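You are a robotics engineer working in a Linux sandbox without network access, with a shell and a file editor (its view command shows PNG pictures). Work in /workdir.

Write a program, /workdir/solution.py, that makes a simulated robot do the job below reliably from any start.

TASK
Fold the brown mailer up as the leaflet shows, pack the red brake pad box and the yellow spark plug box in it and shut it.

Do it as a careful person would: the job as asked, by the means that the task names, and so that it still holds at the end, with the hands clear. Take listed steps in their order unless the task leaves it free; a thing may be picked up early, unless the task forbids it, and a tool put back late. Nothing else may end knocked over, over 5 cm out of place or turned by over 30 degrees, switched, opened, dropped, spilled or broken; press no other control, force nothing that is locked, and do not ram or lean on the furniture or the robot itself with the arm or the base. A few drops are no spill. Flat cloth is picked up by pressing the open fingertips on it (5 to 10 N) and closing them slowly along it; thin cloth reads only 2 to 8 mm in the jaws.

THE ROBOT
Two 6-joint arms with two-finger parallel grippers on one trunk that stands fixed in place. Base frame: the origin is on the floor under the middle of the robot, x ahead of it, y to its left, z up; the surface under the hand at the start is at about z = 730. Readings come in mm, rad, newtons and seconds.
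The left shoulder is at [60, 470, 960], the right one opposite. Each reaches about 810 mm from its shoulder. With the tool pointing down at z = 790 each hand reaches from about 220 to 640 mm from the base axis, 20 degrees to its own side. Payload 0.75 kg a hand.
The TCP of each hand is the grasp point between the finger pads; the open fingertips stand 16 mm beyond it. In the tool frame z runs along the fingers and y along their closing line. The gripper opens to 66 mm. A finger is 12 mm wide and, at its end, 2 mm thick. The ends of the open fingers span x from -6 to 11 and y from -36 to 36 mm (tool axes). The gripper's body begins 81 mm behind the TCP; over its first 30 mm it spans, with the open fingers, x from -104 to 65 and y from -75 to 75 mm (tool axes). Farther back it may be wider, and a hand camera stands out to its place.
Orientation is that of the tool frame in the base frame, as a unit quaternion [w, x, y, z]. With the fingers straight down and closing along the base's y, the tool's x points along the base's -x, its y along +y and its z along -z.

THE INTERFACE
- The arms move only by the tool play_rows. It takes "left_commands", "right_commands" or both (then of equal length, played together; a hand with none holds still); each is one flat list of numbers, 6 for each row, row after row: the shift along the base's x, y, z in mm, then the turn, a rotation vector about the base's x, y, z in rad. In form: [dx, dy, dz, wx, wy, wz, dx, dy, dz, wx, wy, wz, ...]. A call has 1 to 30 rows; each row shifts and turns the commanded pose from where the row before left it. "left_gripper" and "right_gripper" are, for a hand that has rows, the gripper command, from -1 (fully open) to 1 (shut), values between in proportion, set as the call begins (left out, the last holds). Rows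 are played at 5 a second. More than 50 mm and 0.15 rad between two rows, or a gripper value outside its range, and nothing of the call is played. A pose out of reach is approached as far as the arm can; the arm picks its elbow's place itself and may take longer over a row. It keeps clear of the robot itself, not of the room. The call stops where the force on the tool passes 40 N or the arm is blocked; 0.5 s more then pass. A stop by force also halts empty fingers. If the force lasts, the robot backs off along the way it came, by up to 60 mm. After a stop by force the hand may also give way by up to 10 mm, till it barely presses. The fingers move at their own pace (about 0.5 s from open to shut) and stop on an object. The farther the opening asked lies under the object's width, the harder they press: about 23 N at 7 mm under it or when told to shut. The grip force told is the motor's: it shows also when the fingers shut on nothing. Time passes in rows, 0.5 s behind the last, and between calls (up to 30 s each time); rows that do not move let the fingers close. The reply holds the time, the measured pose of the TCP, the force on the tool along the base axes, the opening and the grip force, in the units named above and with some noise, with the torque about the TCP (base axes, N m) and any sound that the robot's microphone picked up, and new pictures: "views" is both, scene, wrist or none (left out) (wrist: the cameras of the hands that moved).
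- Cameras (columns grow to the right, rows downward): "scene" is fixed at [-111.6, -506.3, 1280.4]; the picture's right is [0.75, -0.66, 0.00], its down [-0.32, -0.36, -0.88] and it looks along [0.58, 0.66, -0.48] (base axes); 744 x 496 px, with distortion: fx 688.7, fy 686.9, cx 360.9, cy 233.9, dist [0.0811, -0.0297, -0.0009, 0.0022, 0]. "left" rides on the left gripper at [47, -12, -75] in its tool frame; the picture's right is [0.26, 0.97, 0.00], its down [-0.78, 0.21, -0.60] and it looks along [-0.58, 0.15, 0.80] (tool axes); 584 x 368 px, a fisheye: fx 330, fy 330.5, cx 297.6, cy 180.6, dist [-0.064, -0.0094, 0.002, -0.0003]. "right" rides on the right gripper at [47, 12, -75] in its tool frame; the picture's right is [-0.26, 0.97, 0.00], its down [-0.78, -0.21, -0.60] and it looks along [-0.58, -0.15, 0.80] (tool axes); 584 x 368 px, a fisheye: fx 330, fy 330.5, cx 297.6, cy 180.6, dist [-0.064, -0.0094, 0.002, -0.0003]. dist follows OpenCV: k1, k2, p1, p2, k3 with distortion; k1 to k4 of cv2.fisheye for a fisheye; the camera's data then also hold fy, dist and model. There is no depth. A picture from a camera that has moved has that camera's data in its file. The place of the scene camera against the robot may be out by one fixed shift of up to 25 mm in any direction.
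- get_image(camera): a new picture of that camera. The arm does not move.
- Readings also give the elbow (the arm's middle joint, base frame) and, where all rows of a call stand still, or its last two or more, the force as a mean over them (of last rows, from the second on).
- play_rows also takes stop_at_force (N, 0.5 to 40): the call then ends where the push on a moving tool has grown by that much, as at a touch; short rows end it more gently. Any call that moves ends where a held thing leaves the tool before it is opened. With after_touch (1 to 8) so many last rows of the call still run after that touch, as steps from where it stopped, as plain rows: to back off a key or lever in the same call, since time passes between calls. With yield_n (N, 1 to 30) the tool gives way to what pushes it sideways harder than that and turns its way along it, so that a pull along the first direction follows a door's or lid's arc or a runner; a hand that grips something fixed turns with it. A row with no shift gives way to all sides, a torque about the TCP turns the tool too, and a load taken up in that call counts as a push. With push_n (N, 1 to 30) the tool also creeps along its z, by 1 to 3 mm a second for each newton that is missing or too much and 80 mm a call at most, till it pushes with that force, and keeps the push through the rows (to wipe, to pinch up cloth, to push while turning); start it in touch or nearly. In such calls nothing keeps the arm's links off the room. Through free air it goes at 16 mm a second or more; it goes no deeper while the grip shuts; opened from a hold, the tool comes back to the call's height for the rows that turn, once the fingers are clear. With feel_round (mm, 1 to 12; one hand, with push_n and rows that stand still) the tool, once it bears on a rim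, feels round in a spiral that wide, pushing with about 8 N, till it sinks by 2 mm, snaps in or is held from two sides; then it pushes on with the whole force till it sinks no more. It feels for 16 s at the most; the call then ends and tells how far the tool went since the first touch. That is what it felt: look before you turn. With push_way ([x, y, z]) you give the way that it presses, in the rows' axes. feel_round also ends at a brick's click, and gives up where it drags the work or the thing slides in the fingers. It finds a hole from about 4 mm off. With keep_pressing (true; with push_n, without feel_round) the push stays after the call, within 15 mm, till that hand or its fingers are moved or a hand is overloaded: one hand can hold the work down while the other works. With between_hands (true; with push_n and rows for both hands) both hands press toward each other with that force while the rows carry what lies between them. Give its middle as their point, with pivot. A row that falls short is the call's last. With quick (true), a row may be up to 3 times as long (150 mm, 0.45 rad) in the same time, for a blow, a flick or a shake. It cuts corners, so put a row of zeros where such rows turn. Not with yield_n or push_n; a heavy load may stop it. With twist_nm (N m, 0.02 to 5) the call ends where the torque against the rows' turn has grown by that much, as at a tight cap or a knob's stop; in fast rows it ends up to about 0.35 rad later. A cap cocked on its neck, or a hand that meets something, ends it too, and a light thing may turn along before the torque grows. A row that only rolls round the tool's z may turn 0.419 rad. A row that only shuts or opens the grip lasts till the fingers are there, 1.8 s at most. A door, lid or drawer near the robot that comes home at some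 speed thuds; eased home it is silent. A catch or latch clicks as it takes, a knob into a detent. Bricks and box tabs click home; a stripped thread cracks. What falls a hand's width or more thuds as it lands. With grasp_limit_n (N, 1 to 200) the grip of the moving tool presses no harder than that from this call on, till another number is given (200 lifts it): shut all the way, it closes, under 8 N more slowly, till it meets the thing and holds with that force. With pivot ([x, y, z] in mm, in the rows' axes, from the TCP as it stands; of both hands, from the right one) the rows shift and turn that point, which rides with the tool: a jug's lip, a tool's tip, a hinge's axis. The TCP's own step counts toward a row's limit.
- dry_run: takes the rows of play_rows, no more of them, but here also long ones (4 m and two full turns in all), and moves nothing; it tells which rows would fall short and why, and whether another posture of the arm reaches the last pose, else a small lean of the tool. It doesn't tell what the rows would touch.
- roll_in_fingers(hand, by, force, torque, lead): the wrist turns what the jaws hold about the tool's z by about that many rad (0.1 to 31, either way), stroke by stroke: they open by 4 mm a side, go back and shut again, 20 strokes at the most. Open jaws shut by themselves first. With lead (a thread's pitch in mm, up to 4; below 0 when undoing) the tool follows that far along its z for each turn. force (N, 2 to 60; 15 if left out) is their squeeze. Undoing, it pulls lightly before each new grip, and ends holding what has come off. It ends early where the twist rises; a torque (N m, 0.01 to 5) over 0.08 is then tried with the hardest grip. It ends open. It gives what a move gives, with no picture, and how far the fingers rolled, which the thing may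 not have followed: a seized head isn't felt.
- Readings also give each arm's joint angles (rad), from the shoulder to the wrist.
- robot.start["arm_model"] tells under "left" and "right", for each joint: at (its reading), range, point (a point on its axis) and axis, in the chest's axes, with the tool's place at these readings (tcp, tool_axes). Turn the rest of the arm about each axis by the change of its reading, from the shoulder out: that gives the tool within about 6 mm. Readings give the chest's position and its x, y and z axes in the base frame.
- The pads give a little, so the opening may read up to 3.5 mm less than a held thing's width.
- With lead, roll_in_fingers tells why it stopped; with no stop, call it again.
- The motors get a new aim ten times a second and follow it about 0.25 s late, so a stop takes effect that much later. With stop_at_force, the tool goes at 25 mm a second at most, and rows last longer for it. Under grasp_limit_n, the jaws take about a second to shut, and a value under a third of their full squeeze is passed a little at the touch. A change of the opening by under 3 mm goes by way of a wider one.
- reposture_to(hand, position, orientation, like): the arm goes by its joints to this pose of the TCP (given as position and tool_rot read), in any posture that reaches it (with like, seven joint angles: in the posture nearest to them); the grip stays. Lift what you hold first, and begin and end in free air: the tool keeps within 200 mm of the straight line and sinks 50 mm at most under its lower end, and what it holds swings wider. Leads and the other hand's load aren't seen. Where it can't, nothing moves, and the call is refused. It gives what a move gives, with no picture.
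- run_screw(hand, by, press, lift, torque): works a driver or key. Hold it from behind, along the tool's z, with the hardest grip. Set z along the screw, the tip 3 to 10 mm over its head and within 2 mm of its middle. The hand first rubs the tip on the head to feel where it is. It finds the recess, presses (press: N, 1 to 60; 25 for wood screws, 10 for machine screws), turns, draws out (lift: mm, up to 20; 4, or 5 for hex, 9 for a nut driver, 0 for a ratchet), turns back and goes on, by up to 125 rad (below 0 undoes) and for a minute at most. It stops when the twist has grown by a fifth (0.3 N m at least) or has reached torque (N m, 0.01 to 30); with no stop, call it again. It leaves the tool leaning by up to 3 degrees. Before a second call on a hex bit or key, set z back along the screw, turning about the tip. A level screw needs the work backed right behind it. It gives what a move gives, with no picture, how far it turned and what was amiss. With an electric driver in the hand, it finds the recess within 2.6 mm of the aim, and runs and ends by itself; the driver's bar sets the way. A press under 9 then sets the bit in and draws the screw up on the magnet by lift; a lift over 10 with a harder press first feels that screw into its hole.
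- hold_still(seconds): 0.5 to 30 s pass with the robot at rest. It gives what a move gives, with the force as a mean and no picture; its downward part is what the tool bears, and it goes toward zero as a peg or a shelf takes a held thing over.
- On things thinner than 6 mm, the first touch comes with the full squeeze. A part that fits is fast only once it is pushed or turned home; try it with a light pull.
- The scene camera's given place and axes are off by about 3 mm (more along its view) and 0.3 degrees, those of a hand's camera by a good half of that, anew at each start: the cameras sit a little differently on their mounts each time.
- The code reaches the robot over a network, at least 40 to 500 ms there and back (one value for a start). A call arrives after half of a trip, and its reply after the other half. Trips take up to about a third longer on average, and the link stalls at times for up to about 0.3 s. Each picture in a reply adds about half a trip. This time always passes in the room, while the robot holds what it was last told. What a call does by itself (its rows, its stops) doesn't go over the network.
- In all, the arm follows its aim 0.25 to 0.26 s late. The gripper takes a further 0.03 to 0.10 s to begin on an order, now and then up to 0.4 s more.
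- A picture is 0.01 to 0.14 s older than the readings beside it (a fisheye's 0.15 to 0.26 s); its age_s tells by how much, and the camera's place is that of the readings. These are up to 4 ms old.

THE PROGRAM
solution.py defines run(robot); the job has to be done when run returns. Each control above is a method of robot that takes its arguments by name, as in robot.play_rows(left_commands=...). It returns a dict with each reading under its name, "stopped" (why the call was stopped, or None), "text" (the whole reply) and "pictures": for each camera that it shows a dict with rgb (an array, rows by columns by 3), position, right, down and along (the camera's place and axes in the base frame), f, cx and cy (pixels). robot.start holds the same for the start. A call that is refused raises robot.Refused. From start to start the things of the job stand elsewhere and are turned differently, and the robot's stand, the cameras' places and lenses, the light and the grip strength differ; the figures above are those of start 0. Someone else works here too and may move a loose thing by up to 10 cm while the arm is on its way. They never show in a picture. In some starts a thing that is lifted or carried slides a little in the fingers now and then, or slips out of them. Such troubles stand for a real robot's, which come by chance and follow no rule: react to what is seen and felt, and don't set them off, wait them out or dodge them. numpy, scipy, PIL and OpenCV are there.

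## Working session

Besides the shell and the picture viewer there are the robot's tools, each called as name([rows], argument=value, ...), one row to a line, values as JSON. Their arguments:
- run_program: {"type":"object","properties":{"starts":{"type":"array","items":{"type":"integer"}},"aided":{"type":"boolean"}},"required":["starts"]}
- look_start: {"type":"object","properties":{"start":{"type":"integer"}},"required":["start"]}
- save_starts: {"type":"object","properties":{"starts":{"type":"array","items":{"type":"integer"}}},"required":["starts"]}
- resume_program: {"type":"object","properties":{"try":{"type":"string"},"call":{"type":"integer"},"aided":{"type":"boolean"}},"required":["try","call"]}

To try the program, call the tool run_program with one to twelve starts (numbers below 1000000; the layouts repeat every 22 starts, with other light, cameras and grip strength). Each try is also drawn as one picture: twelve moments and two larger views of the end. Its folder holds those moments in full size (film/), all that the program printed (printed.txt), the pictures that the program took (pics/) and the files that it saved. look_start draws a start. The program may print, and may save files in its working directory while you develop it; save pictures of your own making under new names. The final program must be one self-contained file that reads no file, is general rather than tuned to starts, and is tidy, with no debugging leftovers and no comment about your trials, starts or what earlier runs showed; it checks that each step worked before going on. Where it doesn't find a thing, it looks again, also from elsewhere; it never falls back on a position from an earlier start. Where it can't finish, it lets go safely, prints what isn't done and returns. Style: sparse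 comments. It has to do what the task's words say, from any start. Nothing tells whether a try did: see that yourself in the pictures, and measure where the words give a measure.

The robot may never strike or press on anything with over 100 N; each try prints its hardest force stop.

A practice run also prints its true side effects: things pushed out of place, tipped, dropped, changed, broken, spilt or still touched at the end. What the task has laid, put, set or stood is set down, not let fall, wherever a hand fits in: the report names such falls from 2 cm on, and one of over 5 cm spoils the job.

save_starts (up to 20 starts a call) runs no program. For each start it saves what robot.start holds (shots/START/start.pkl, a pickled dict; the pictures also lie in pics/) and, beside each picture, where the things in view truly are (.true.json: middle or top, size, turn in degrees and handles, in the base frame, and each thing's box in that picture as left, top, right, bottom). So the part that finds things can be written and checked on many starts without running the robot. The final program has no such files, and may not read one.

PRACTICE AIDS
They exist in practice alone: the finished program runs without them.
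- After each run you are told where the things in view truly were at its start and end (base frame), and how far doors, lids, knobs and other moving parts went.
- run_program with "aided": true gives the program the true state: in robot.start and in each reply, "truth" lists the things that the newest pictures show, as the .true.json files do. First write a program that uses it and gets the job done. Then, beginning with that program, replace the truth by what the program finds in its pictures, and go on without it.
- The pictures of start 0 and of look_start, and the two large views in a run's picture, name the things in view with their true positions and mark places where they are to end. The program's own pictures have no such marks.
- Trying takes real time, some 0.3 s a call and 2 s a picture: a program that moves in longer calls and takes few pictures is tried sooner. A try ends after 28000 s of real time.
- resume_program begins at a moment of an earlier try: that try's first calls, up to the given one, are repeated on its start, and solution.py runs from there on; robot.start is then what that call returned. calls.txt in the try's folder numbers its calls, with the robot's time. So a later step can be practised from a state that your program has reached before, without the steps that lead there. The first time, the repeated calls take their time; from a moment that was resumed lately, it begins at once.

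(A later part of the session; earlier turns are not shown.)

View /workdir/tmp/a.png

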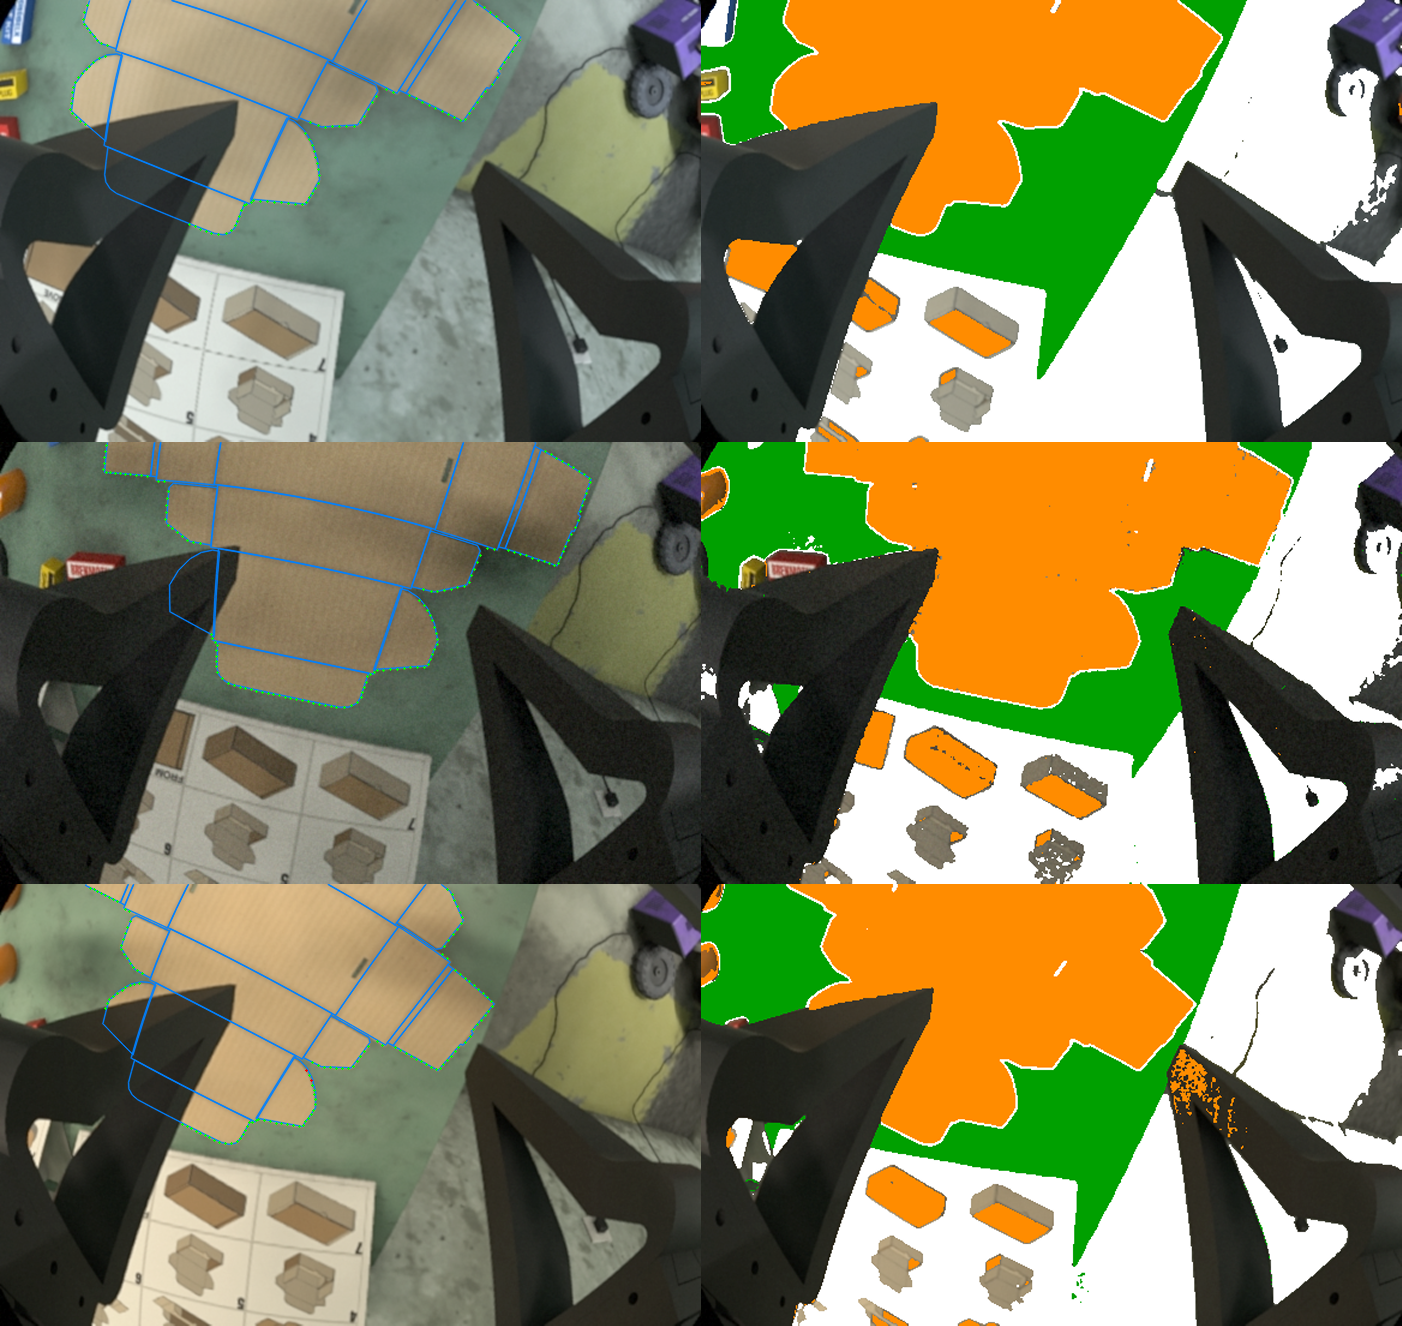

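```bash
cd /workdir && wc -l src/*.py && cat mk.sh lg.sh
```

```text
  139 src/base.py
  101 src/debug.py
   19 src/exp.py
   32 src/exp_cal.py
   43 src/mailer.py
  140 src/rig.py
   33 src/rig0.py
   75 src/rig1.py
  362 src/steps.py
  165 src/steps_crack.py
  158 src/vision.py
 1267 total
cd /workdir; cat src/base.py src/rig.py src/mailer.py src/vision.py src/debug.py src/steps.py src/exp.py > solution.py
cd /workdir; d=$(ls -d runs/* | tail -1); date +%T; echo $d; tail -n +${1:-1} $d/log.txt | sed 's/ F\[[^]]*\]//g; s/\.[0-9]*\([] ]\)/\1/g; s/\[ */[/g; s/ g0 / /'
```

```bash
cd /workdir && cat src/base.py src/rig.py src/mailer.py
```

```text
import re
from collections import namedtuple
from itertools import product

import cv2
import numpy as np
from scipy.ndimage import map_coordinates
from scipy.spatial.transform import Rotation as Rot

HANDS = ('left', 'right')
SIGN = {'left': 1, 'right': -1}
EX, EY, EZ = np.eye(3)


def vec(*a):
    return np.array(a, float)


def unit(v):
    return np.asarray(v, float) / np.linalg.norm(v)


def rot(v):
    return Rot.from_rotvec(v).as_matrix()


def rotvec(R):
    return Rot.from_matrix(R).as_rotvec()


def pose(R, p):
    T = np.eye(4)
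    T[:3, :3], T[:3, 3] = R, p
    return T


def inv(T):
    return pose(T[:3, :3].T, -T[:3, :3].T @ T[:3, 3])


def apply(T, P):
    return np.asarray(P, float) @ T[:3, :3].T + T[:3, 3]


def axes(z, x):
    """Tool orientation with the fingers along z and the camera side nearest to x."""
    z = unit(z)
    x = unit(x - np.dot(x, z) * z)
    return np.stack([x, np.cross(z, x), z], 1)


def blend(A, B, t):
    return pose(rot(t * rotvec(B[:3, :3] @ A[:3, :3].T)) @ A[:3, :3], A[:3, 3] + t * (B[:3, 3] - A[:3, 3]))


def read_pose(reply, hand):
    w, x, y, z = reply[hand + '_tool_rot']
    return pose(Rot.from_quat([x, y, z, w]).as_matrix(), reply[hand + '_position'])


UPPER, FORE, TOOL, BEND = 305.9, 300.0, 199.7, 0.1974
LIMITS = vec((-3.05, 3.05), (-1.81, 1.22), (0.035, 3.1), (-3.05, 3.05), (-1.83, 2.19), (-3.05, 3.05))


def shoulder(hand):
    return vec(60, 470 * SIGN[hand], 960)


def joints_for(hand, T):
    """Joint angles for a tool pose and the reach that is left over (mm)."""
    s = SIGN[hand]
    w = T[:3, 3] - TOOL * T[:3, 2] - shoulder(hand)
    az, r, d = np.arctan2(w[1], w[0]), np.hypot(w[0], w[1]), np.linalg.norm(w)
    spare = UPPER + FORE - d
    d = min(d, UPPER + FORE - 1e-3)
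    up = np.arctan2(r, w[2]) - np.arccos(np.clip((UPPER ** 2 + d * d - FORE ** 2) / (2 * UPPER * d), -1, 1))
    fore = np.arctan2(r - UPPER * np.sin(up), w[2] - UPPER * np.cos(up)) % (2 * np.pi)
    L = (rot(az * EZ) @ rot(fore * EY)).T @ T[:3, :3]
    a, b, c = Rot.from_matrix(L).as_euler('ZYZ')
    return vec(-s * az, up - BEND, fore - up + BEND, -s * a, b, -s * c), spare


def pose_for(hand, q):
    s = SIGN[hand]
    Rz, up, fore = rot(-s * q[0] * EZ), q[1] + BEND, q[1] + q[2]
    wrist = shoulder(hand) + Rz @ vec(UPPER * np.sin(up) + FORE * np.sin(fore), 0, UPPER * np.cos(up) + FORE * np.cos(fore))
    R = Rz @ Rot.from_euler('YZY', (fore, -s * q[3], q[4])).as_matrix() @ rot(-s * q[5] * EZ)
    return pose(R, wrist + TOOL * R[:, 2])


def jacobian(hand, q, point):
    """How a point that rides with the tool moves with each joint (mm per rad)."""
    s = SIGN[hand]
    Rz, root = rot(-s * q[0] * EZ), shoulder(hand)
    elbow = root + UPPER * Rz @ rot((q[1] + BEND) * EY) @ EZ
    fore = Rz @ rot((q[1] + q[2]) * EY) @ EZ
    wrist, bend = elbow + FORE * fore, rot(-s * q[3] * fore) @ Rz @ EY
    ways = (-s * EZ, Rz @ EY, Rz @ EY, -s * fore, bend, -s * rot(q[4] * bend) @ fore)
    return np.cross(ways, point - np.array([root, root, elbow, wrist, wrist, wrist])).T


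def twist(x):
    """A small pose from a shift (mm) and a turn (in mm at a 200 mm lever)."""
    return pose(rot(np.asarray(x[3:6]) / 200), x[:3])


def planar(x):
    """A shift (mm) and a turn (degrees) on the table."""
    return pose(rot(np.radians(x[2]) * EZ), (x[0], x[1], 0))


def untwist(T):
    return np.r_[T[:3, 3], 200 * rotvec(T[:3, :3])]


class ArmModel:
    """Maps the pose that an arm reads to where its tool truly is: joint offsets, stand and camera mount."""
    PRIOR = np.r_[[6] * 6, 3, 3, 3, 1.5, 1.5, 1.5, 2, 2, 2, 0.7, 0.7, 0.7]
    CENTRE = pose(np.eye(3), (330, 0, 780))

    def __init__(self, hand):
        self.hand, self.x = hand, np.zeros(18)

    def stand(self, x):
        return self.CENTRE @ twist(x[6:12]) @ inv(self.CENTRE)

    def true(self, T, x=None):
        x = self.x if x is None else x
        q = joints_for(self.hand, T)[0]
        return self.stand(x) @ pose_for(self.hand, q + x[:6] / 200) @ inv(pose_for(self.hand, q)) @ T

    def read(self, T):
        T = inv(self.stand(self.x)) @ T
        q = joints_for(self.hand, T)[0]
        return pose_for(self.hand, q - self.x[:6] / 200) @ inv(pose_for(self.hand, q)) @ T

    def camera(self, T, C, x=None):
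        x = self.x if x is None else x
        return self.true(T, x) @ inv(T) @ C @ twist(x[12:])


TIP = pose(np.eye(3), (2.5, 0, 16))
PLAY = vec(2.8, 11.5, 6.5, 3.2, 3.1, 3.3) / 1000
GIVE = vec(0, 3.3, 1.0, 0, 10, 0) / 1000
STIFF = vec(43, 265, 227, 10, 37, 10.4) * 1000


def sag(hand, q):
    """How far gravity pulls each joint from its aim."""
    elbow = UPPER * np.sin(q[1] + BEND)
    fore = FORE * np.sin(q[1] + q[2])
    out = 80 * (np.sin(q[1] + q[2]) * np.cos(q[4]) + np.cos(q[1] + q[2]) * np.sin(q[4]) * np.cos(q[3]))
    wrist = 80 * (np.cos(q[1] + q[2]) * np.sin(q[4]) + np.sin(q[1] + q[2]) * np.cos(q[4]) * np.cos(q[3]))
    return GIVE * 9.81e-3 * vec(0, 2.1 * elbow + 1.3 * fore + 0.9 * out, 1.3 * fore + 0.9 * out, 0, 0.9 * wrist, 0)


class Hand:
    """One arm. Poses are those of the point midway between the fingertips, as it truly stands."""

    def __init__(self, name, reply):
        self.name, self.sign, self.model = name, SIGN[name], ArmModel(name)
        self.slack, self.grip, self.green = np.zeros(6), -1.0, (-0.18, -0.2, 90)
        self.take(reply)
        self.cmd = self.drive(self.reading)
        self.aim, self.goal = self.now, self.reading

    def take(self, reply):
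        self.reading = read_pose(reply, self.name)
        self.opening = reply[self.name + '_opening']
        self.force = vec(*reply[self.name + '_contact_force'])

    @property
    def now(self):
        return self.model.true(self.reading) @ TIP

    def drive(self, T):
        q = joints_for(self.name, T)[0]
        return pose_for(self.name, q + PLAY * self.slack - sag(self.name, q)) @ inv(pose_for(self.name, q)) @ T

    def row(self, G):
        T = self.model.read(G @ inv(TIP))
        step = joints_for(self.name, T)[0] - joints_for(self.name, self.goal)[0]
        self.slack = np.clip(self.slack + step / 0.0012, -1, 1)
        A, B = self.cmd, self.drive(T)
        self.cmd = line(A, B, 49, 0.148)[0]
        self.aim, self.goal = G, T
        return np.r_[self.cmd[:3, 3] - A[:3, 3], rotvec(self.cmd[:3, :3] @ A[:3, :3].T)]

    def pressing(self, G, force):
        """The aim that makes the soft joints press with this force when the tips stand at G."""
        q = joints_for(self.name, self.model.read(G @ inv(TIP)))[0]
        T = pose_for(self.name, q)
        give = jacobian(self.name, q, (T @ TIP)[:3, 3]).T @ force / STIFF
        return G @ inv(T @ TIP) @ pose_for(self.name, q + give) @ TIP

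    def trim(self):
        """In free air, what is left between aim and reading is an error in the tracked command."""
        self.cmd = self.drive(self.reading)
        self.goal = self.reading

    def settle(self):
        self.slack[:] = 0
        self.trim()
        self.aim = self.now


def line(A, B, step=30, turn=0.11):
    n = max(np.linalg.norm(B[:3, 3] - A[:3, 3]) / step, np.linalg.norm(rotvec(B[:3, :3] @ A[:3, :3].T)) / turn)
    n = max(1, int(np.ceil(n - 1e-6)))
    return [blend(A, B, (i + 1) / n) for i in range(n)]


def swing(hand, A, B, step=40, turn=0.13):
    """A straight path on which the tool turns the way that its wrist can follow."""
    a, b = (joints_for(hand.name, T @ inv(TIP))[0] for T in (A, B))
    for n in range(1, 200):
        path = [pose(pose_for(hand.name, a + t * (b - a))[:3, :3], A[:3, 3] + t * (B[:3, 3] - A[:3, 3])) for t in np.linspace(0, 1, n + 1)]
        if all(len(line(P, Q, step, turn)) == 1 for P, Q in zip(path, path[1:])):
            return path[1:-1] + [B]


def through(A, points, step=30, turn=0.11):
    path = []
    for B in points:
        path += line(A, B, step, turn)
        A = B
    return path


def moved(T, d):
    return pose(T[:3, :3], T[:3, 3] + d)


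class Trouble(Exception):
    pass


class Rig:
    def __init__(self, robot):
        self.robot, self.reply = robot, robot.start
        self.left, self.right = self.hands = [Hand(h, robot.start) for h in HANDS]

    def play(self, paths, grips=None, free=(), still=0, views='none', **options):
        """Plays the paths together. Hands named in free end clear of everything."""
        n = max(len(p) for p in paths.values()) + still
        rest = {hand: path + path[-1:] * (n - len(path)) for hand, path in paths.items()}
        for hand, grip in (grips or {}).items():
            hand.grip = grip
        while n:
            args = {}
            for hand, path in rest.items():
                args[hand.name + '_commands'] = [float(x) for G in path[:30] for x in hand.row(G)]
                args[hand.name + '_gripper'] = float(hand.grip)
            self.take(self.robot.play_rows(**args, views=views if n <= 30 else 'none', **options))
            stop, played = self.reply['stopped'] or '', min(n, 30)
            if stop or any('out of reach' in key for key in self.reply):
                rest = {hand: rest.get(hand, [hand.aim] * n) for hand in self.hands}
                for hand in self.hands if stop else paths:
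                    hand.settle()
                if 'left the tool' not in stop:
                    self.noted(paths)
                    raise Trouble(stop or 'out of reach')
                played = min(n - 1, int(re.search(r'\d+', stop).group()))
            self.noted(paths)
            n -= played
            rest = {hand: path[played:] for hand, path in rest.items()}
        for hand in free:
            hand.trim()

    def take(self, reply):
        self.reply = reply
        for hand in self.hands:
            hand.take(reply)

    def noted(self, paths):
        pass

    def go(self, hand, *points, step=30, turn=0.11, grip=None, free=False, **options):
        return self.play({hand: through(hand.aim, points, step, turn)}, None if grip is None else {hand: grip}, [hand] * free, **options)


TABLE, CARD = 730, 3.0
WALL_U, EAR_V, SIDE_V, TOP_V, INNER_V, LID_U, WING_V, TUCK_U = 51.5, 90, 93.4, 151.5, 158, 109.5, 81.3, 209.1


def mirrored(half):
    return half + [(u, -v) for u, v in half[::-1]]


def make_panels():
    """name: (parent, point on the crease, way from the crease across the panel, outline in the flat blank)."""
    ear = [(54, 90), (54, 133), (58, 137), (92, 137), (107, 111), (107.5, 90)]
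    panels = {
        'floor': (None, None, None, mirrored([(-WALL_U, SIDE_V), (WALL_U, SIDE_V)])),
        'front': ('floor', (-WALL_U, 0), (-1, 0), mirrored([(-100, 3), (-103, 8), (-LID_U, 10), (-LID_U, EAR_V), (-WALL_U, EAR_V)])),
        'back': ('floor', (WALL_U, 0), (1, 0), mirrored([(WALL_U, EAR_V), (LID_U, EAR_V)])),
        'lid': ('back', (LID_U, 0), (1, 0), mirrored([(LID_U, 82.5), (TUCK_U, 82.5)])),
        'tuck': ('lid', (TUCK_U, 0), (1, 0), mirrored([(TUCK_U, 77.5), (244, 77.5), (253, 75), (259.5, 68.5), (262, 59.5)]))}
    for side, s in SIGN.items():
        for name, parent, v, outline in (
                ('front ear', 'front', EAR_V, [(-u, v) for u, v in ear[::-1]]),
                ('back ear', 'back', EAR_V, ear),
                ('outer', 'floor', SIDE_V, [(-52, SIDE_V), (-52, TOP_V), (52, TOP_V), (52, SIDE_V)]),
                ('top', side + ' outer', TOP_V, [(-49, TOP_V), (-48.5, INNER_V), (48.5, INNER_V), (49, TOP_V)]),
                ('inner', side + ' top', INNER_V, [(-48.5, INNER_V), (-46, 214.5), (-9, 214.5), (-8, 217.5), (8, 217.5), (9, 214.5), (46, 214.5), (48.5, INNER_V)]),
                ('wing', 'lid', WING_V, [(112, WING_V), (112, 88), (116, 99), (124, 110), (138, 122), (155, 131.5), (185.5, 131.5), (203.4, WING_V)])):
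            panels[side + ' ' + name] = (parent, (0, s * v), (0, s), [(a, s * b) for a, b in outline[::s]])
    return panels


PANELS = make_panels()
CREASES = list(PANELS)[1:]


def panel_poses(angles):
    """Takes points of the flat blank to the floor's frame, for crease angles in degrees."""
    poses = {'floor': np.eye(4)}
    for name in CREASES:
        parent, point, way, _ = PANELS[name]
        R, p = rot(np.radians(angles.get(name, 0)) * vec(way[1], -way[0], 0)), vec(*point, CARD / 2)
        poses[name] = poses[parent] @ pose(R, p - R @ p)
    return poses
```

```bash
cd /workdir && cat src/steps.py
```

```text
def grip_for(opening):
    return 1 - opening / 33


def lean(u, v):
    """The way up the fingers, leaning by these angles (degrees) toward u and v."""
    return unit((np.tan(np.radians(u)), np.tan(np.radians(v)), 1))


def heading(degrees):
    return rot(np.radians(degrees) * EZ) @ EX


def flat(x, y, yaw):
    return pose(rot(np.radians(yaw) * EZ), (x, y, TABLE))


def level(M, point):
    """The frame on the table that agrees with M in heading and in where the point lies."""
    yaw = np.degrees(np.arctan2(M[1, 0] - M[0, 1], M[0, 0] + M[1, 1]))
    return flat(*(apply(M, point) - apply(flat(0, 0, yaw), point))[:2], yaw)


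def ramp(x, a, b):
    return float(np.clip((x - a) / (b - a), 0, 1))


def on_panel(name, point, angles):
    return apply(panel_poses(angles)[name], point)


def finger(tip, shaft, other, opening, flip):
    """The pose that puts one fingertip at tip; the other finger lies toward other."""
    z = -unit(shaft)
    y = unit(other - np.dot(other, z) * z)
    return pose(np.stack([np.cross(flip * y, z), flip * y, z], 1), tip + y * (opening / 2 + 0.5))


def across(s, w, z, tilt, opening=0, camera=1):
    """A pose at the side wall with the inner fingertip w out from the middle, leaning outward by tilt."""
    return finger(vec(0, s * w, z), lean(-13 if camera > 0 else -5, s * tilt), s * EY, opening, -s * camera)


def tool(tip, shaft, camera):
    return pose(axes(-unit(shaft), camera), tip)


def resting(point, toward, tilt, flip):
    """Both fingertips on the card, the hand leaning toward a heading; flip 1 has the camera on the lower side."""
    t = np.radians(tilt)
    return tool((*point, CARD + 4.5 * np.sin(t)), np.sin(t) * heading(toward) + np.cos(t) * EZ, flip * heading(toward))


def backed(T, d):
    return moved(T, -d * T[:3, 2])


class Job:
    def __init__(self, rig):
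        self.rig, self.L, self.R = rig, rig.left, rig.right
        self.M, self.angles = None, {}

    def at(self, hand, T, force=(0, 0, 0)):
        return hand.pressing(self.M @ T, self.M[:3, :3] @ force)

    def travel(self, hand, *points, opening=None):
        path, A = [], hand.aim
        for B in points:
            path += swing(hand, A, B)
            A = B
        return self.rig.play({hand: path}, None if opening is None else {hand: grip_for(opening)}, free=[hand])

    def park(self, hand):
        T = tool((310, 60 + 270 * hand.sign, TABLE + 200), EZ, heading(180 - 45 * hand.sign))
        self.travel(hand, pose(hand.aim[:3, :3], (*hand.aim[:2, 3], max(hand.aim[2, 3], TABLE + 110))), T)

    def press(self, hand, T, force, opening=60):
        T = hand.rest = self.M @ T
        self.travel(hand, moved(T, 110 * EZ), moved(T, 25 * EZ), opening=opening)
        self.rig.go(hand, moved(T, 7 * EZ), step=8, free=True)
        return self.rig.go(hand, T, hand.pressing(T, -force * EZ), step=4)

    def unpress(self, hand):
        self.rig.go(hand, hand.rest, moved(hand.rest, 10 * EZ), step=5)
        self.rig.go(hand, moved(hand.rest, 110 * EZ), free=True)

    def drag(self, hand, T, shift):
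        """Slides the blank under two fingertips."""
        self.press(hand, T, 8)
        A, hand.rest = hand.rest, moved(hand.rest, shift)
        path = [hand.pressing(P, 4.5 * unit(shift) - 8 * EZ) for P in [A] + line(A, hand.rest, 10)]
        self.rig.go(hand, *path, hand.pressing(hand.rest, -8 * EZ), step=12)
        self.M = moved(self.M, shift)
        self.unpress(hand)

    def overhang(self):
        for _ in range(4):
            short = self.edge + 16 - apply(self.M, (84, 116, 0))[1]
            if short < 9:
                break
            self.drag(self.L, resting((35, 60), 0, 0, -1), short * EY)
            self.look()

    def lift_wall(self, wall, goal):
        """Pinches the wall's left ear where it overhangs the table, lays the blank at goal and creases the wall."""
        L, s, ear = self.L, 1 if wall == 'back' else -1, 'left %s ear' % wall
        grasp = pose(axes(-heading(90 - 15 * s), s * EX), (85 * s, 119, CARD / 2))
        at = lambda M, a: M @ panel_poses({wall: a, ear: np.interp(a, (30, 110, 150), (14, 0, -18))})[ear] @ grasp
        T = moved(at(self.M, 0), -5 * EZ)
        self.travel(L, moved(T, vec(0, 70, 90)), moved(T, 55 * EY), opening=44)
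        self.rig.go(L, T, step=12, free=True)
        self.rig.go(L, T, grip=1, still=5)
        path = [at(self.M, a) for a in (6, 12, 18)] + [at(M, 22) for M in line(self.M, goal, 12, 0.06)]
        self.rig.go(L, *path)
        self.M = goal
        self.rig.go(L, *[at(goal, a) for a in np.arange(30, 121, 6)], views='both')
        self.rig.go(L, *[at(goal, a) for a in np.linspace(124, 151, 7)], views='both')
        self.rig.robot.hold_still(seconds=12)
        self.rig.go(L, *[at(goal, a) for a in np.linspace(145, 90, 10)])
        self.rig.go(L, L.aim, grip=grip_for(30), still=3)
        self.rig.go(L, backed(L.aim, 50), free=True, views='both')
        self.angles[wall] = 88

    def hold(self, hand, tilt, w=40):
        """Pinches the front wall from above, leaning to the hand's own side."""
        s = hand.sign
        hand.grasp = tool((-WALL_U, s * w, 38), lean(0, s * tilt), s * EY)
        T = self.M @ hand.grasp
        self.travel(hand, moved(backed(T, 60), 60 * EZ), backed(T, 45), opening=36)
        self.rig.go(hand, T, step=10, free=True)
        self.rig.go(hand, T, grip=1, still=5)

    def hold_back(self, hand):
        """Pinches the root of the lid from the side and stands the back wall upright."""
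        s = hand.sign
        at = lambda a: panel_poses({'back': a})['lid'] @ tool((120, s * 72, CARD / 2), heading(70 * s), -EX)
        T, hand.grasp = self.M @ at(self.angles['back']), at(93)
        self.travel(hand, moved(backed(T, 95), 30 * EZ), backed(T, 95), opening=40)
        self.rig.go(hand, T, step=12, free=True)
        self.rig.go(hand, T, grip=1, still=5)
        self.rig.go(hand, self.M @ hand.grasp, step=4)
        self.angles['back'] = 90

    def bear(self, hand, force=9):
        T = self.M @ hand.grasp
        self.rig.go(hand, hand.pressing(T, -force * EZ), step=3)
        if force:
            self.M = level(hand.now @ inv(hand.grasp), hand.grasp[:3, 3])

    def let_go(self, hand):
        self.bear(hand, 2)
        self.rig.go(hand, hand.aim, grip=grip_for(24), still=3)
        self.rig.go(hand, backed(hand.aim, 50), moved(backed(hand.aim, 70), vec(0, 40 * hand.sign, 30)), free=True)

    def carry(self, hand, goal):
        self.rig.go(hand, *[moved(M @ hand.grasp, 2 * EZ) for M in line(self.M, goal, 12, 0.05)], goal @ hand.grasp)
        self.M = goal

    def fold_ear(self, hand, wall):
        s, k, ear = hand.sign, 1 if wall == 'back' else -1, '%s %s ear' % (hand.name, wall)

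        def at(a, rho=37, off=5):
            tip = on_panel(ear, (k * (WALL_U + 27), s * (EAR_V + rho), -off), {wall: 87 - 3 * k, ear: a})
            return self.M @ tool(tip, lean(-k * np.interp(a, (20, 120), (-10, 10 + 17 * k)), s * 54), k * EX)
        first = at(0, 35, 22)
        self.travel(hand, moved(backed(first, 60), 30 * EZ), backed(first, 40), opening=0)
        self.rig.go(hand, first, step=15, free=True)
        self.rig.go(hand, *[at(a, 37 - 5 * ramp(a, 90, 140)) for a in np.linspace(0, 140, 13)], views='both')
        self.rig.robot.hold_still(seconds=8)
        self.angles[ear] = 80
        self.rig.go(hand, *[at(a) for a in (120, 100, 80)], backed(at(70), 70), free=True)

    def hold_side(self, hand, forward=False):
        """Pinches a side wall from above; forward keeps the hand clear of the wing and tuck."""
        s = hand.sign
        hand.grasp = tool((-20, s * 90, 46), lean(-36, 0), -EX) if forward else tool((0, s * 90, 38), lean(-12, 0), EX)
        T = self.M @ hand.grasp
        self.travel(hand, backed(T, 110), backed(T, 45), opening=44)
        self.rig.go(hand, T, step=10, free=True)
        self.rig.go(hand, T, grip=1, still=5)

    def raise_flap(self, hand, holder, goal):
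        """The holder tips the box so that a finger gets under the side flap and stands it up."""
        s = hand.sign

        def under(a, tilt, rho=102):
            c, n = np.cos(np.radians(a)), np.sin(np.radians(a))
            return across(s, SIDE_V + rho * c + 3 * n, CARD / 2 + rho * n - 3 * c, tilt, camera=-1)

        def tilted(a):
            R, p = rot(np.radians(a) * s * EX), vec(0, -s * 95, 0)
            return self.M @ pose(R, p - R @ p + a / 3 * EZ)

        def both(frames, poses, **options):
            return self.rig.play({holder: [M @ holder.grasp for M in frames], hand: [M @ T for M, T in zip(frames, poses)]}, **options)
        self.rig.go(holder, *[tilted(a) @ holder.grasp for a in np.linspace(2, 13, 6)])
        first = tilted(13) @ under(-18, 58, 112)
        self.travel(hand, moved(first, self.M[:3, :3] @ (0, s * 45, 80)), moved(first, self.M[:3, :3] @ (0, s * 35, 10)), opening=0)
        self.rig.go(hand, first, step=12, free=True)
        t = np.linspace(0, 1, 9)[1:]
        both([tilted(13 - 13 * x) for x in t], [under(-18 + 48 * x, 58 - 13 * x, 112 - 10 * x) for x in t])
        self.bear(holder)
        self.rig.go(hand, *[self.M @ under(a, 45) for a in np.linspace(36, 90, 10)])
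        self.angles[hand.name + ' outer'] = 90
        if goal is not self.M:
            self.bear(holder, 0)
            frames, self.M = line(self.M, goal, 12, 0.05), goal
            both(frames, [under(90, 45)] * len(frames))
            self.bear(holder)

    def roll_in(self, hand):
        """One fingertip rolls the inner wall down while the other finger keeps the outer wall upright."""
        s, side, go = hand.sign, hand.name, self.rig.go
        at = lambda *a: self.M @ across(s, *a)

        def over(b, tilt, opening):
            c, n = np.cos(np.radians(b)), np.sin(np.radians(b))
            return at(91 - 36 * n + 5 * c, 61 + 36 * c + 4 * n, tilt, opening)
        self.rig.play({hand: swing(hand, hand.aim, over(0, 20, 0))}, free=[hand])
        go(hand, over(10, 20, 28), grip=grip_for(28), step=8)
        go(hand, over(20, 20, 56), grip=grip_for(56), step=8)
        go(hand, *[over(b, 20, 56) for b in np.linspace(30, 100, 8)])
        self.angles.update({side + ' top': 90, side + ' inner': 90})
        for w, z, tilt, opening in ((53, 48, 13, 44), (55, 37, 8, 37), (60, 26, 4, 31), (65, 17, 0, 26), (68, 12, 0, 23)):
            go(hand, at(w, z, tilt, opening), step=4, grip=grip_for(opening), still=1)
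        go(hand, at(83, 15, 0, 9), grip=1, still=5)
        go(hand, hand.aim, grip=1, grasp_limit_n=8, still=4)
        go(hand, hand.pressing(at(85, 2, 0, 9), -17 * EZ), step=2, still=1)
        go(hand, moved(hand.now, -2 * EZ), grip=grip_for(26), grasp_limit_n=200, still=3)
        go(hand, backed(hand.aim, 70), free=True)

    def seat(self, hand):
        """Presses the top of a side wall with the back of a finger, so that the tab clicks home."""
        T = self.M @ across(hand.sign, 76, 60, 50, camera=-1)
        self.travel(hand, moved(T, 22 * EZ), opening=0)
        self.rig.go(hand, T, hand.pressing(T, -14 * EZ), step=3, still=2)
        self.rig.go(hand, T, moved(T, 30 * EZ), step=10, free=True)

    def round_lid(self, A, B):
        """Waypoints that keep the right hand clear of the upright lid and its wing."""
        a, b = (apply(inv(self.M), T[:3, 3]) for T in (A, B))
        corners = [(np.clip(p[0], -20, 150), min(p[1], -215), max(a[2], b[2])) for p in (a, b)]
        return [pose(T[:3, :3], apply(self.M, p)) for T, p in zip((A, B), corners)] + [B]

    def pack(self, item, place, width, spot, roll):
        """Takes a small box by its long sides and sets it down at a spot (u, v, heading) on the mailer's floor."""
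        R, go = self.R, self.rig.go
        grasp = tool((0, 0, 9), lean(20, 0), -EX)

        def cost(G):
            q, spare = joints_for('right', G @ inv(TIP))
            return max(0, 50 - spare) + 300 * max(0, abs(q[5]) - 2.8) + 60 * max(0, 0.35 - q[4])
        ways = [(place @ pose(rot(np.radians(turn + skew) * EZ) @ rot(np.radians(a) * EX), (0, 0, 0)) @ grasp, abs(a) + 1.5 * abs(skew))
                for turn in (0, 180) for a in range(-12, 13, 4) for skew in range(-15, 16, 5)]
        T, c = min(ways, key=lambda w: cost(w[0]) + w[1])
        if OFFLINE: print(item, c, cost(T), np.degrees(joints_for('right', T @ inv(TIP))[0]), joints_for('right', T @ inv(TIP))[1])
        T = pose(T[:3, :3], place[:3, 3] + 9 * EZ)
        self.travel(R, *self.round_lid(R.aim, moved(T, 85 * EZ)), moved(T, 40 * EZ), opening=min(66, width + 24))
        go(R, T, step=10, free=True)
        go(R, T, grip=1, grasp_limit_n=14, still=7)
        go(R, moved(T, 85 * EZ), step=20)
        self.load = inv(T) @ place
        goal = self.M @ pose(rot(np.radians(spot[2]) * EZ) @ rot(np.radians(roll) * EX), (*spot[:2], CARD + width / 2 * abs(np.sin(np.radians(roll))))) @ grasp
        over = moved(goal, self.M[:3, :3] @ (-22, 6, 80))
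        self.travel(R, *self.round_lid(R.aim, over))
        self.load = None
        go(R, moved(goal, self.M[:3, :3] @ (0, 6, 30)), moved(goal, self.M[:3, :3] @ (0, 6, 6)), step=10, free=True)
        go(R, goal, step=3)
        go(R, goal, grip=grip_for(width + 6), grasp_limit_n=200, still=3)
        go(R, moved(goal, 30 * EZ), over, step=12, free=True)

    def fold_wing(self, hand):
        """One finger pushes the wing round; then the jaws squeeze it toward the lid."""
        s, wing, go = hand.sign, hand.name + ' wing', self.rig.go

        def at(a, opening, rho=37, off=4):
            tip = on_panel(wing, (154, s * (WING_V + rho), -off), {**self.angles, wing: a}) - np.interp(a, (0, 30, 80, 120), (0, 14, 10, 0)) * EX
            return self.M @ finger(tip, lean(np.interp(a, (0, 30, 90), (10, -8, 0)), s * 58), EX, opening, -s)
        first = at(0, 44, 37, 20)
        self.travel(hand, moved(backed(first, 70), -70 * EX), backed(first, 70), opening=44)
        go(hand, first, step=15, free=True)
        for a in (15, 30, 45, 60, 75, 90, 105, 120):
            go(hand, at(a, 44, 39), step=6)
        for a, opening in ((132, 34), (144, 26), (152, 18)):
            go(hand, at(a, opening), grip=grip_for(opening), still=2)
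        self.rig.robot.hold_still(seconds=12)
        self.angles[wing] = 90
        go(hand, at(120, 44), at(100, 44), at(80, 44), backed(at(70, 44), 70), grip=grip_for(44), free=True)

    def fold_tuck(self, hand):
        s, go = hand.sign, self.rig.go
        grasp = tool((TUCK_U + 30, s * 66, CARD / 2), heading(s * 80), EX)

        def at(a):
            self.angles['tuck'] = a
            return self.M @ panel_poses(self.angles)['tuck'] @ grasp
        T = at(self.angles['tuck'])
        self.travel(hand, backed(T, 70), opening=44)
        go(hand, T, step=12, free=True)
        go(hand, T, grip=1, still=5)
        go(hand, *[at(a) for a in np.linspace(8, 130, 18)], views='both')
        self.rig.robot.hold_still(seconds=10)
        go(hand, *[at(a) for a in np.linspace(122, 76, 7)])
        go(hand, hand.aim, grip=grip_for(22), still=3)
        go(hand, backed(hand.aim, 80), free=True)

    def on_lid(self, hand, lid, below, slant, opening, side):
        """One fingertip on the outside of the lid, below the tuck's crease; the other finger lies in front."""
        self.angles['lid'] = lid
        tip = on_panel('lid', (TUCK_U - below, hand.sign * 30, -1), self.angles)
        ahead = rot(np.radians(slant + 90 - lid - self.angles['back']) * EY)
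        return self.M @ finger(tip, ahead @ lean(0, hand.sign * side), ahead @ -EX, opening, -hand.sign)

    def crease_lid(self, hand, holder):
        """Leads the lid forward by its tuck; once the wings are in, the push is downward and needs no holder."""
        s, go = hand.sign, self.rig.go
        grasp = tool((TUCK_U + 30, s * 66, CARD / 2), heading(s * 95), EX)

        def at(lid, force=0, off=0):
            self.angles['lid'] = lid
            P = panel_poses(self.angles)
            return self.at(hand, P['tuck'] @ moved(grasp, -off * EZ), force * P['lid'][:3, 2])
        T = at(self.angles['lid'], off=3)
        self.travel(hand, backed(T, 70), opening=24)
        go(hand, T, step=10, free=True)
        go(hand, T, grip=1, still=5)
        self.angles['back'] = 90
        for a in (10, 20):
            go(hand, at(a, 1), step=4)
        self.let_go(holder)
        for a in (28, 36, 45, 54, 60):
            go(hand, at(a, 0.7), step=4)
        self.rig.robot.hold_still(seconds=10)
        go(hand, at(50), at(38), step=5)
        go(hand, at(38, off=3), grip=grip_for(18), still=3)
        go(hand, backed(hand.aim, 70), free=True)

    def shut(self, hand):
        """One fingertip brings the lid down while the other steers the tuck in behind the front wall."""
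        go = self.rig.go

        def astride(lid, tuck, rho=36, wider=0):
            self.angles['tuck'] = tuck
            t = np.radians(tuck)
            ahead, up = rho * np.sin(t) + 2.5 * (1 - np.cos(t)), 36 + rho * np.cos(t) + 2.5 * np.sin(t)
            opening = np.hypot(ahead, up) + wider
            return self.on_lid(hand, lid, 36, np.degrees(np.arctan2(up, ahead)), opening, np.interp(lid, (20, 60), (32, 12))), opening
        lid, tuck = self.angles['lid'], self.angles['tuck']
        T, opening = astride(lid, tuck - 6)
        self.travel(hand, backed(T, 55), opening=min(66, opening))
        go(hand, T, step=10, free=True)
        for way in ((max(lid, 42), 88), (50, 110), (57, 112), (63, 109, 33), (68, 104, 28)):
            T, opening = astride(*way)
            go(hand, T, grip=grip_for(opening), step=4, still=1)
        go(hand, *[self.on_lid(hand, lid, 36, slant, 50, 12) for lid, slant in ((71, 60), (76, 80), (84, 98), (90, 108))], grip=grip_for(50), step=4)
        T = hand.aim
        go(hand, hand.pressing(T, -7 * EZ), step=3, still=3)
        self.rig.robot.hold_still(seconds=15)
        go(hand, T, moved(T, 14 * EZ), step=2)
        go(hand, moved(T, 60 * EZ), step=10, free=True)
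```

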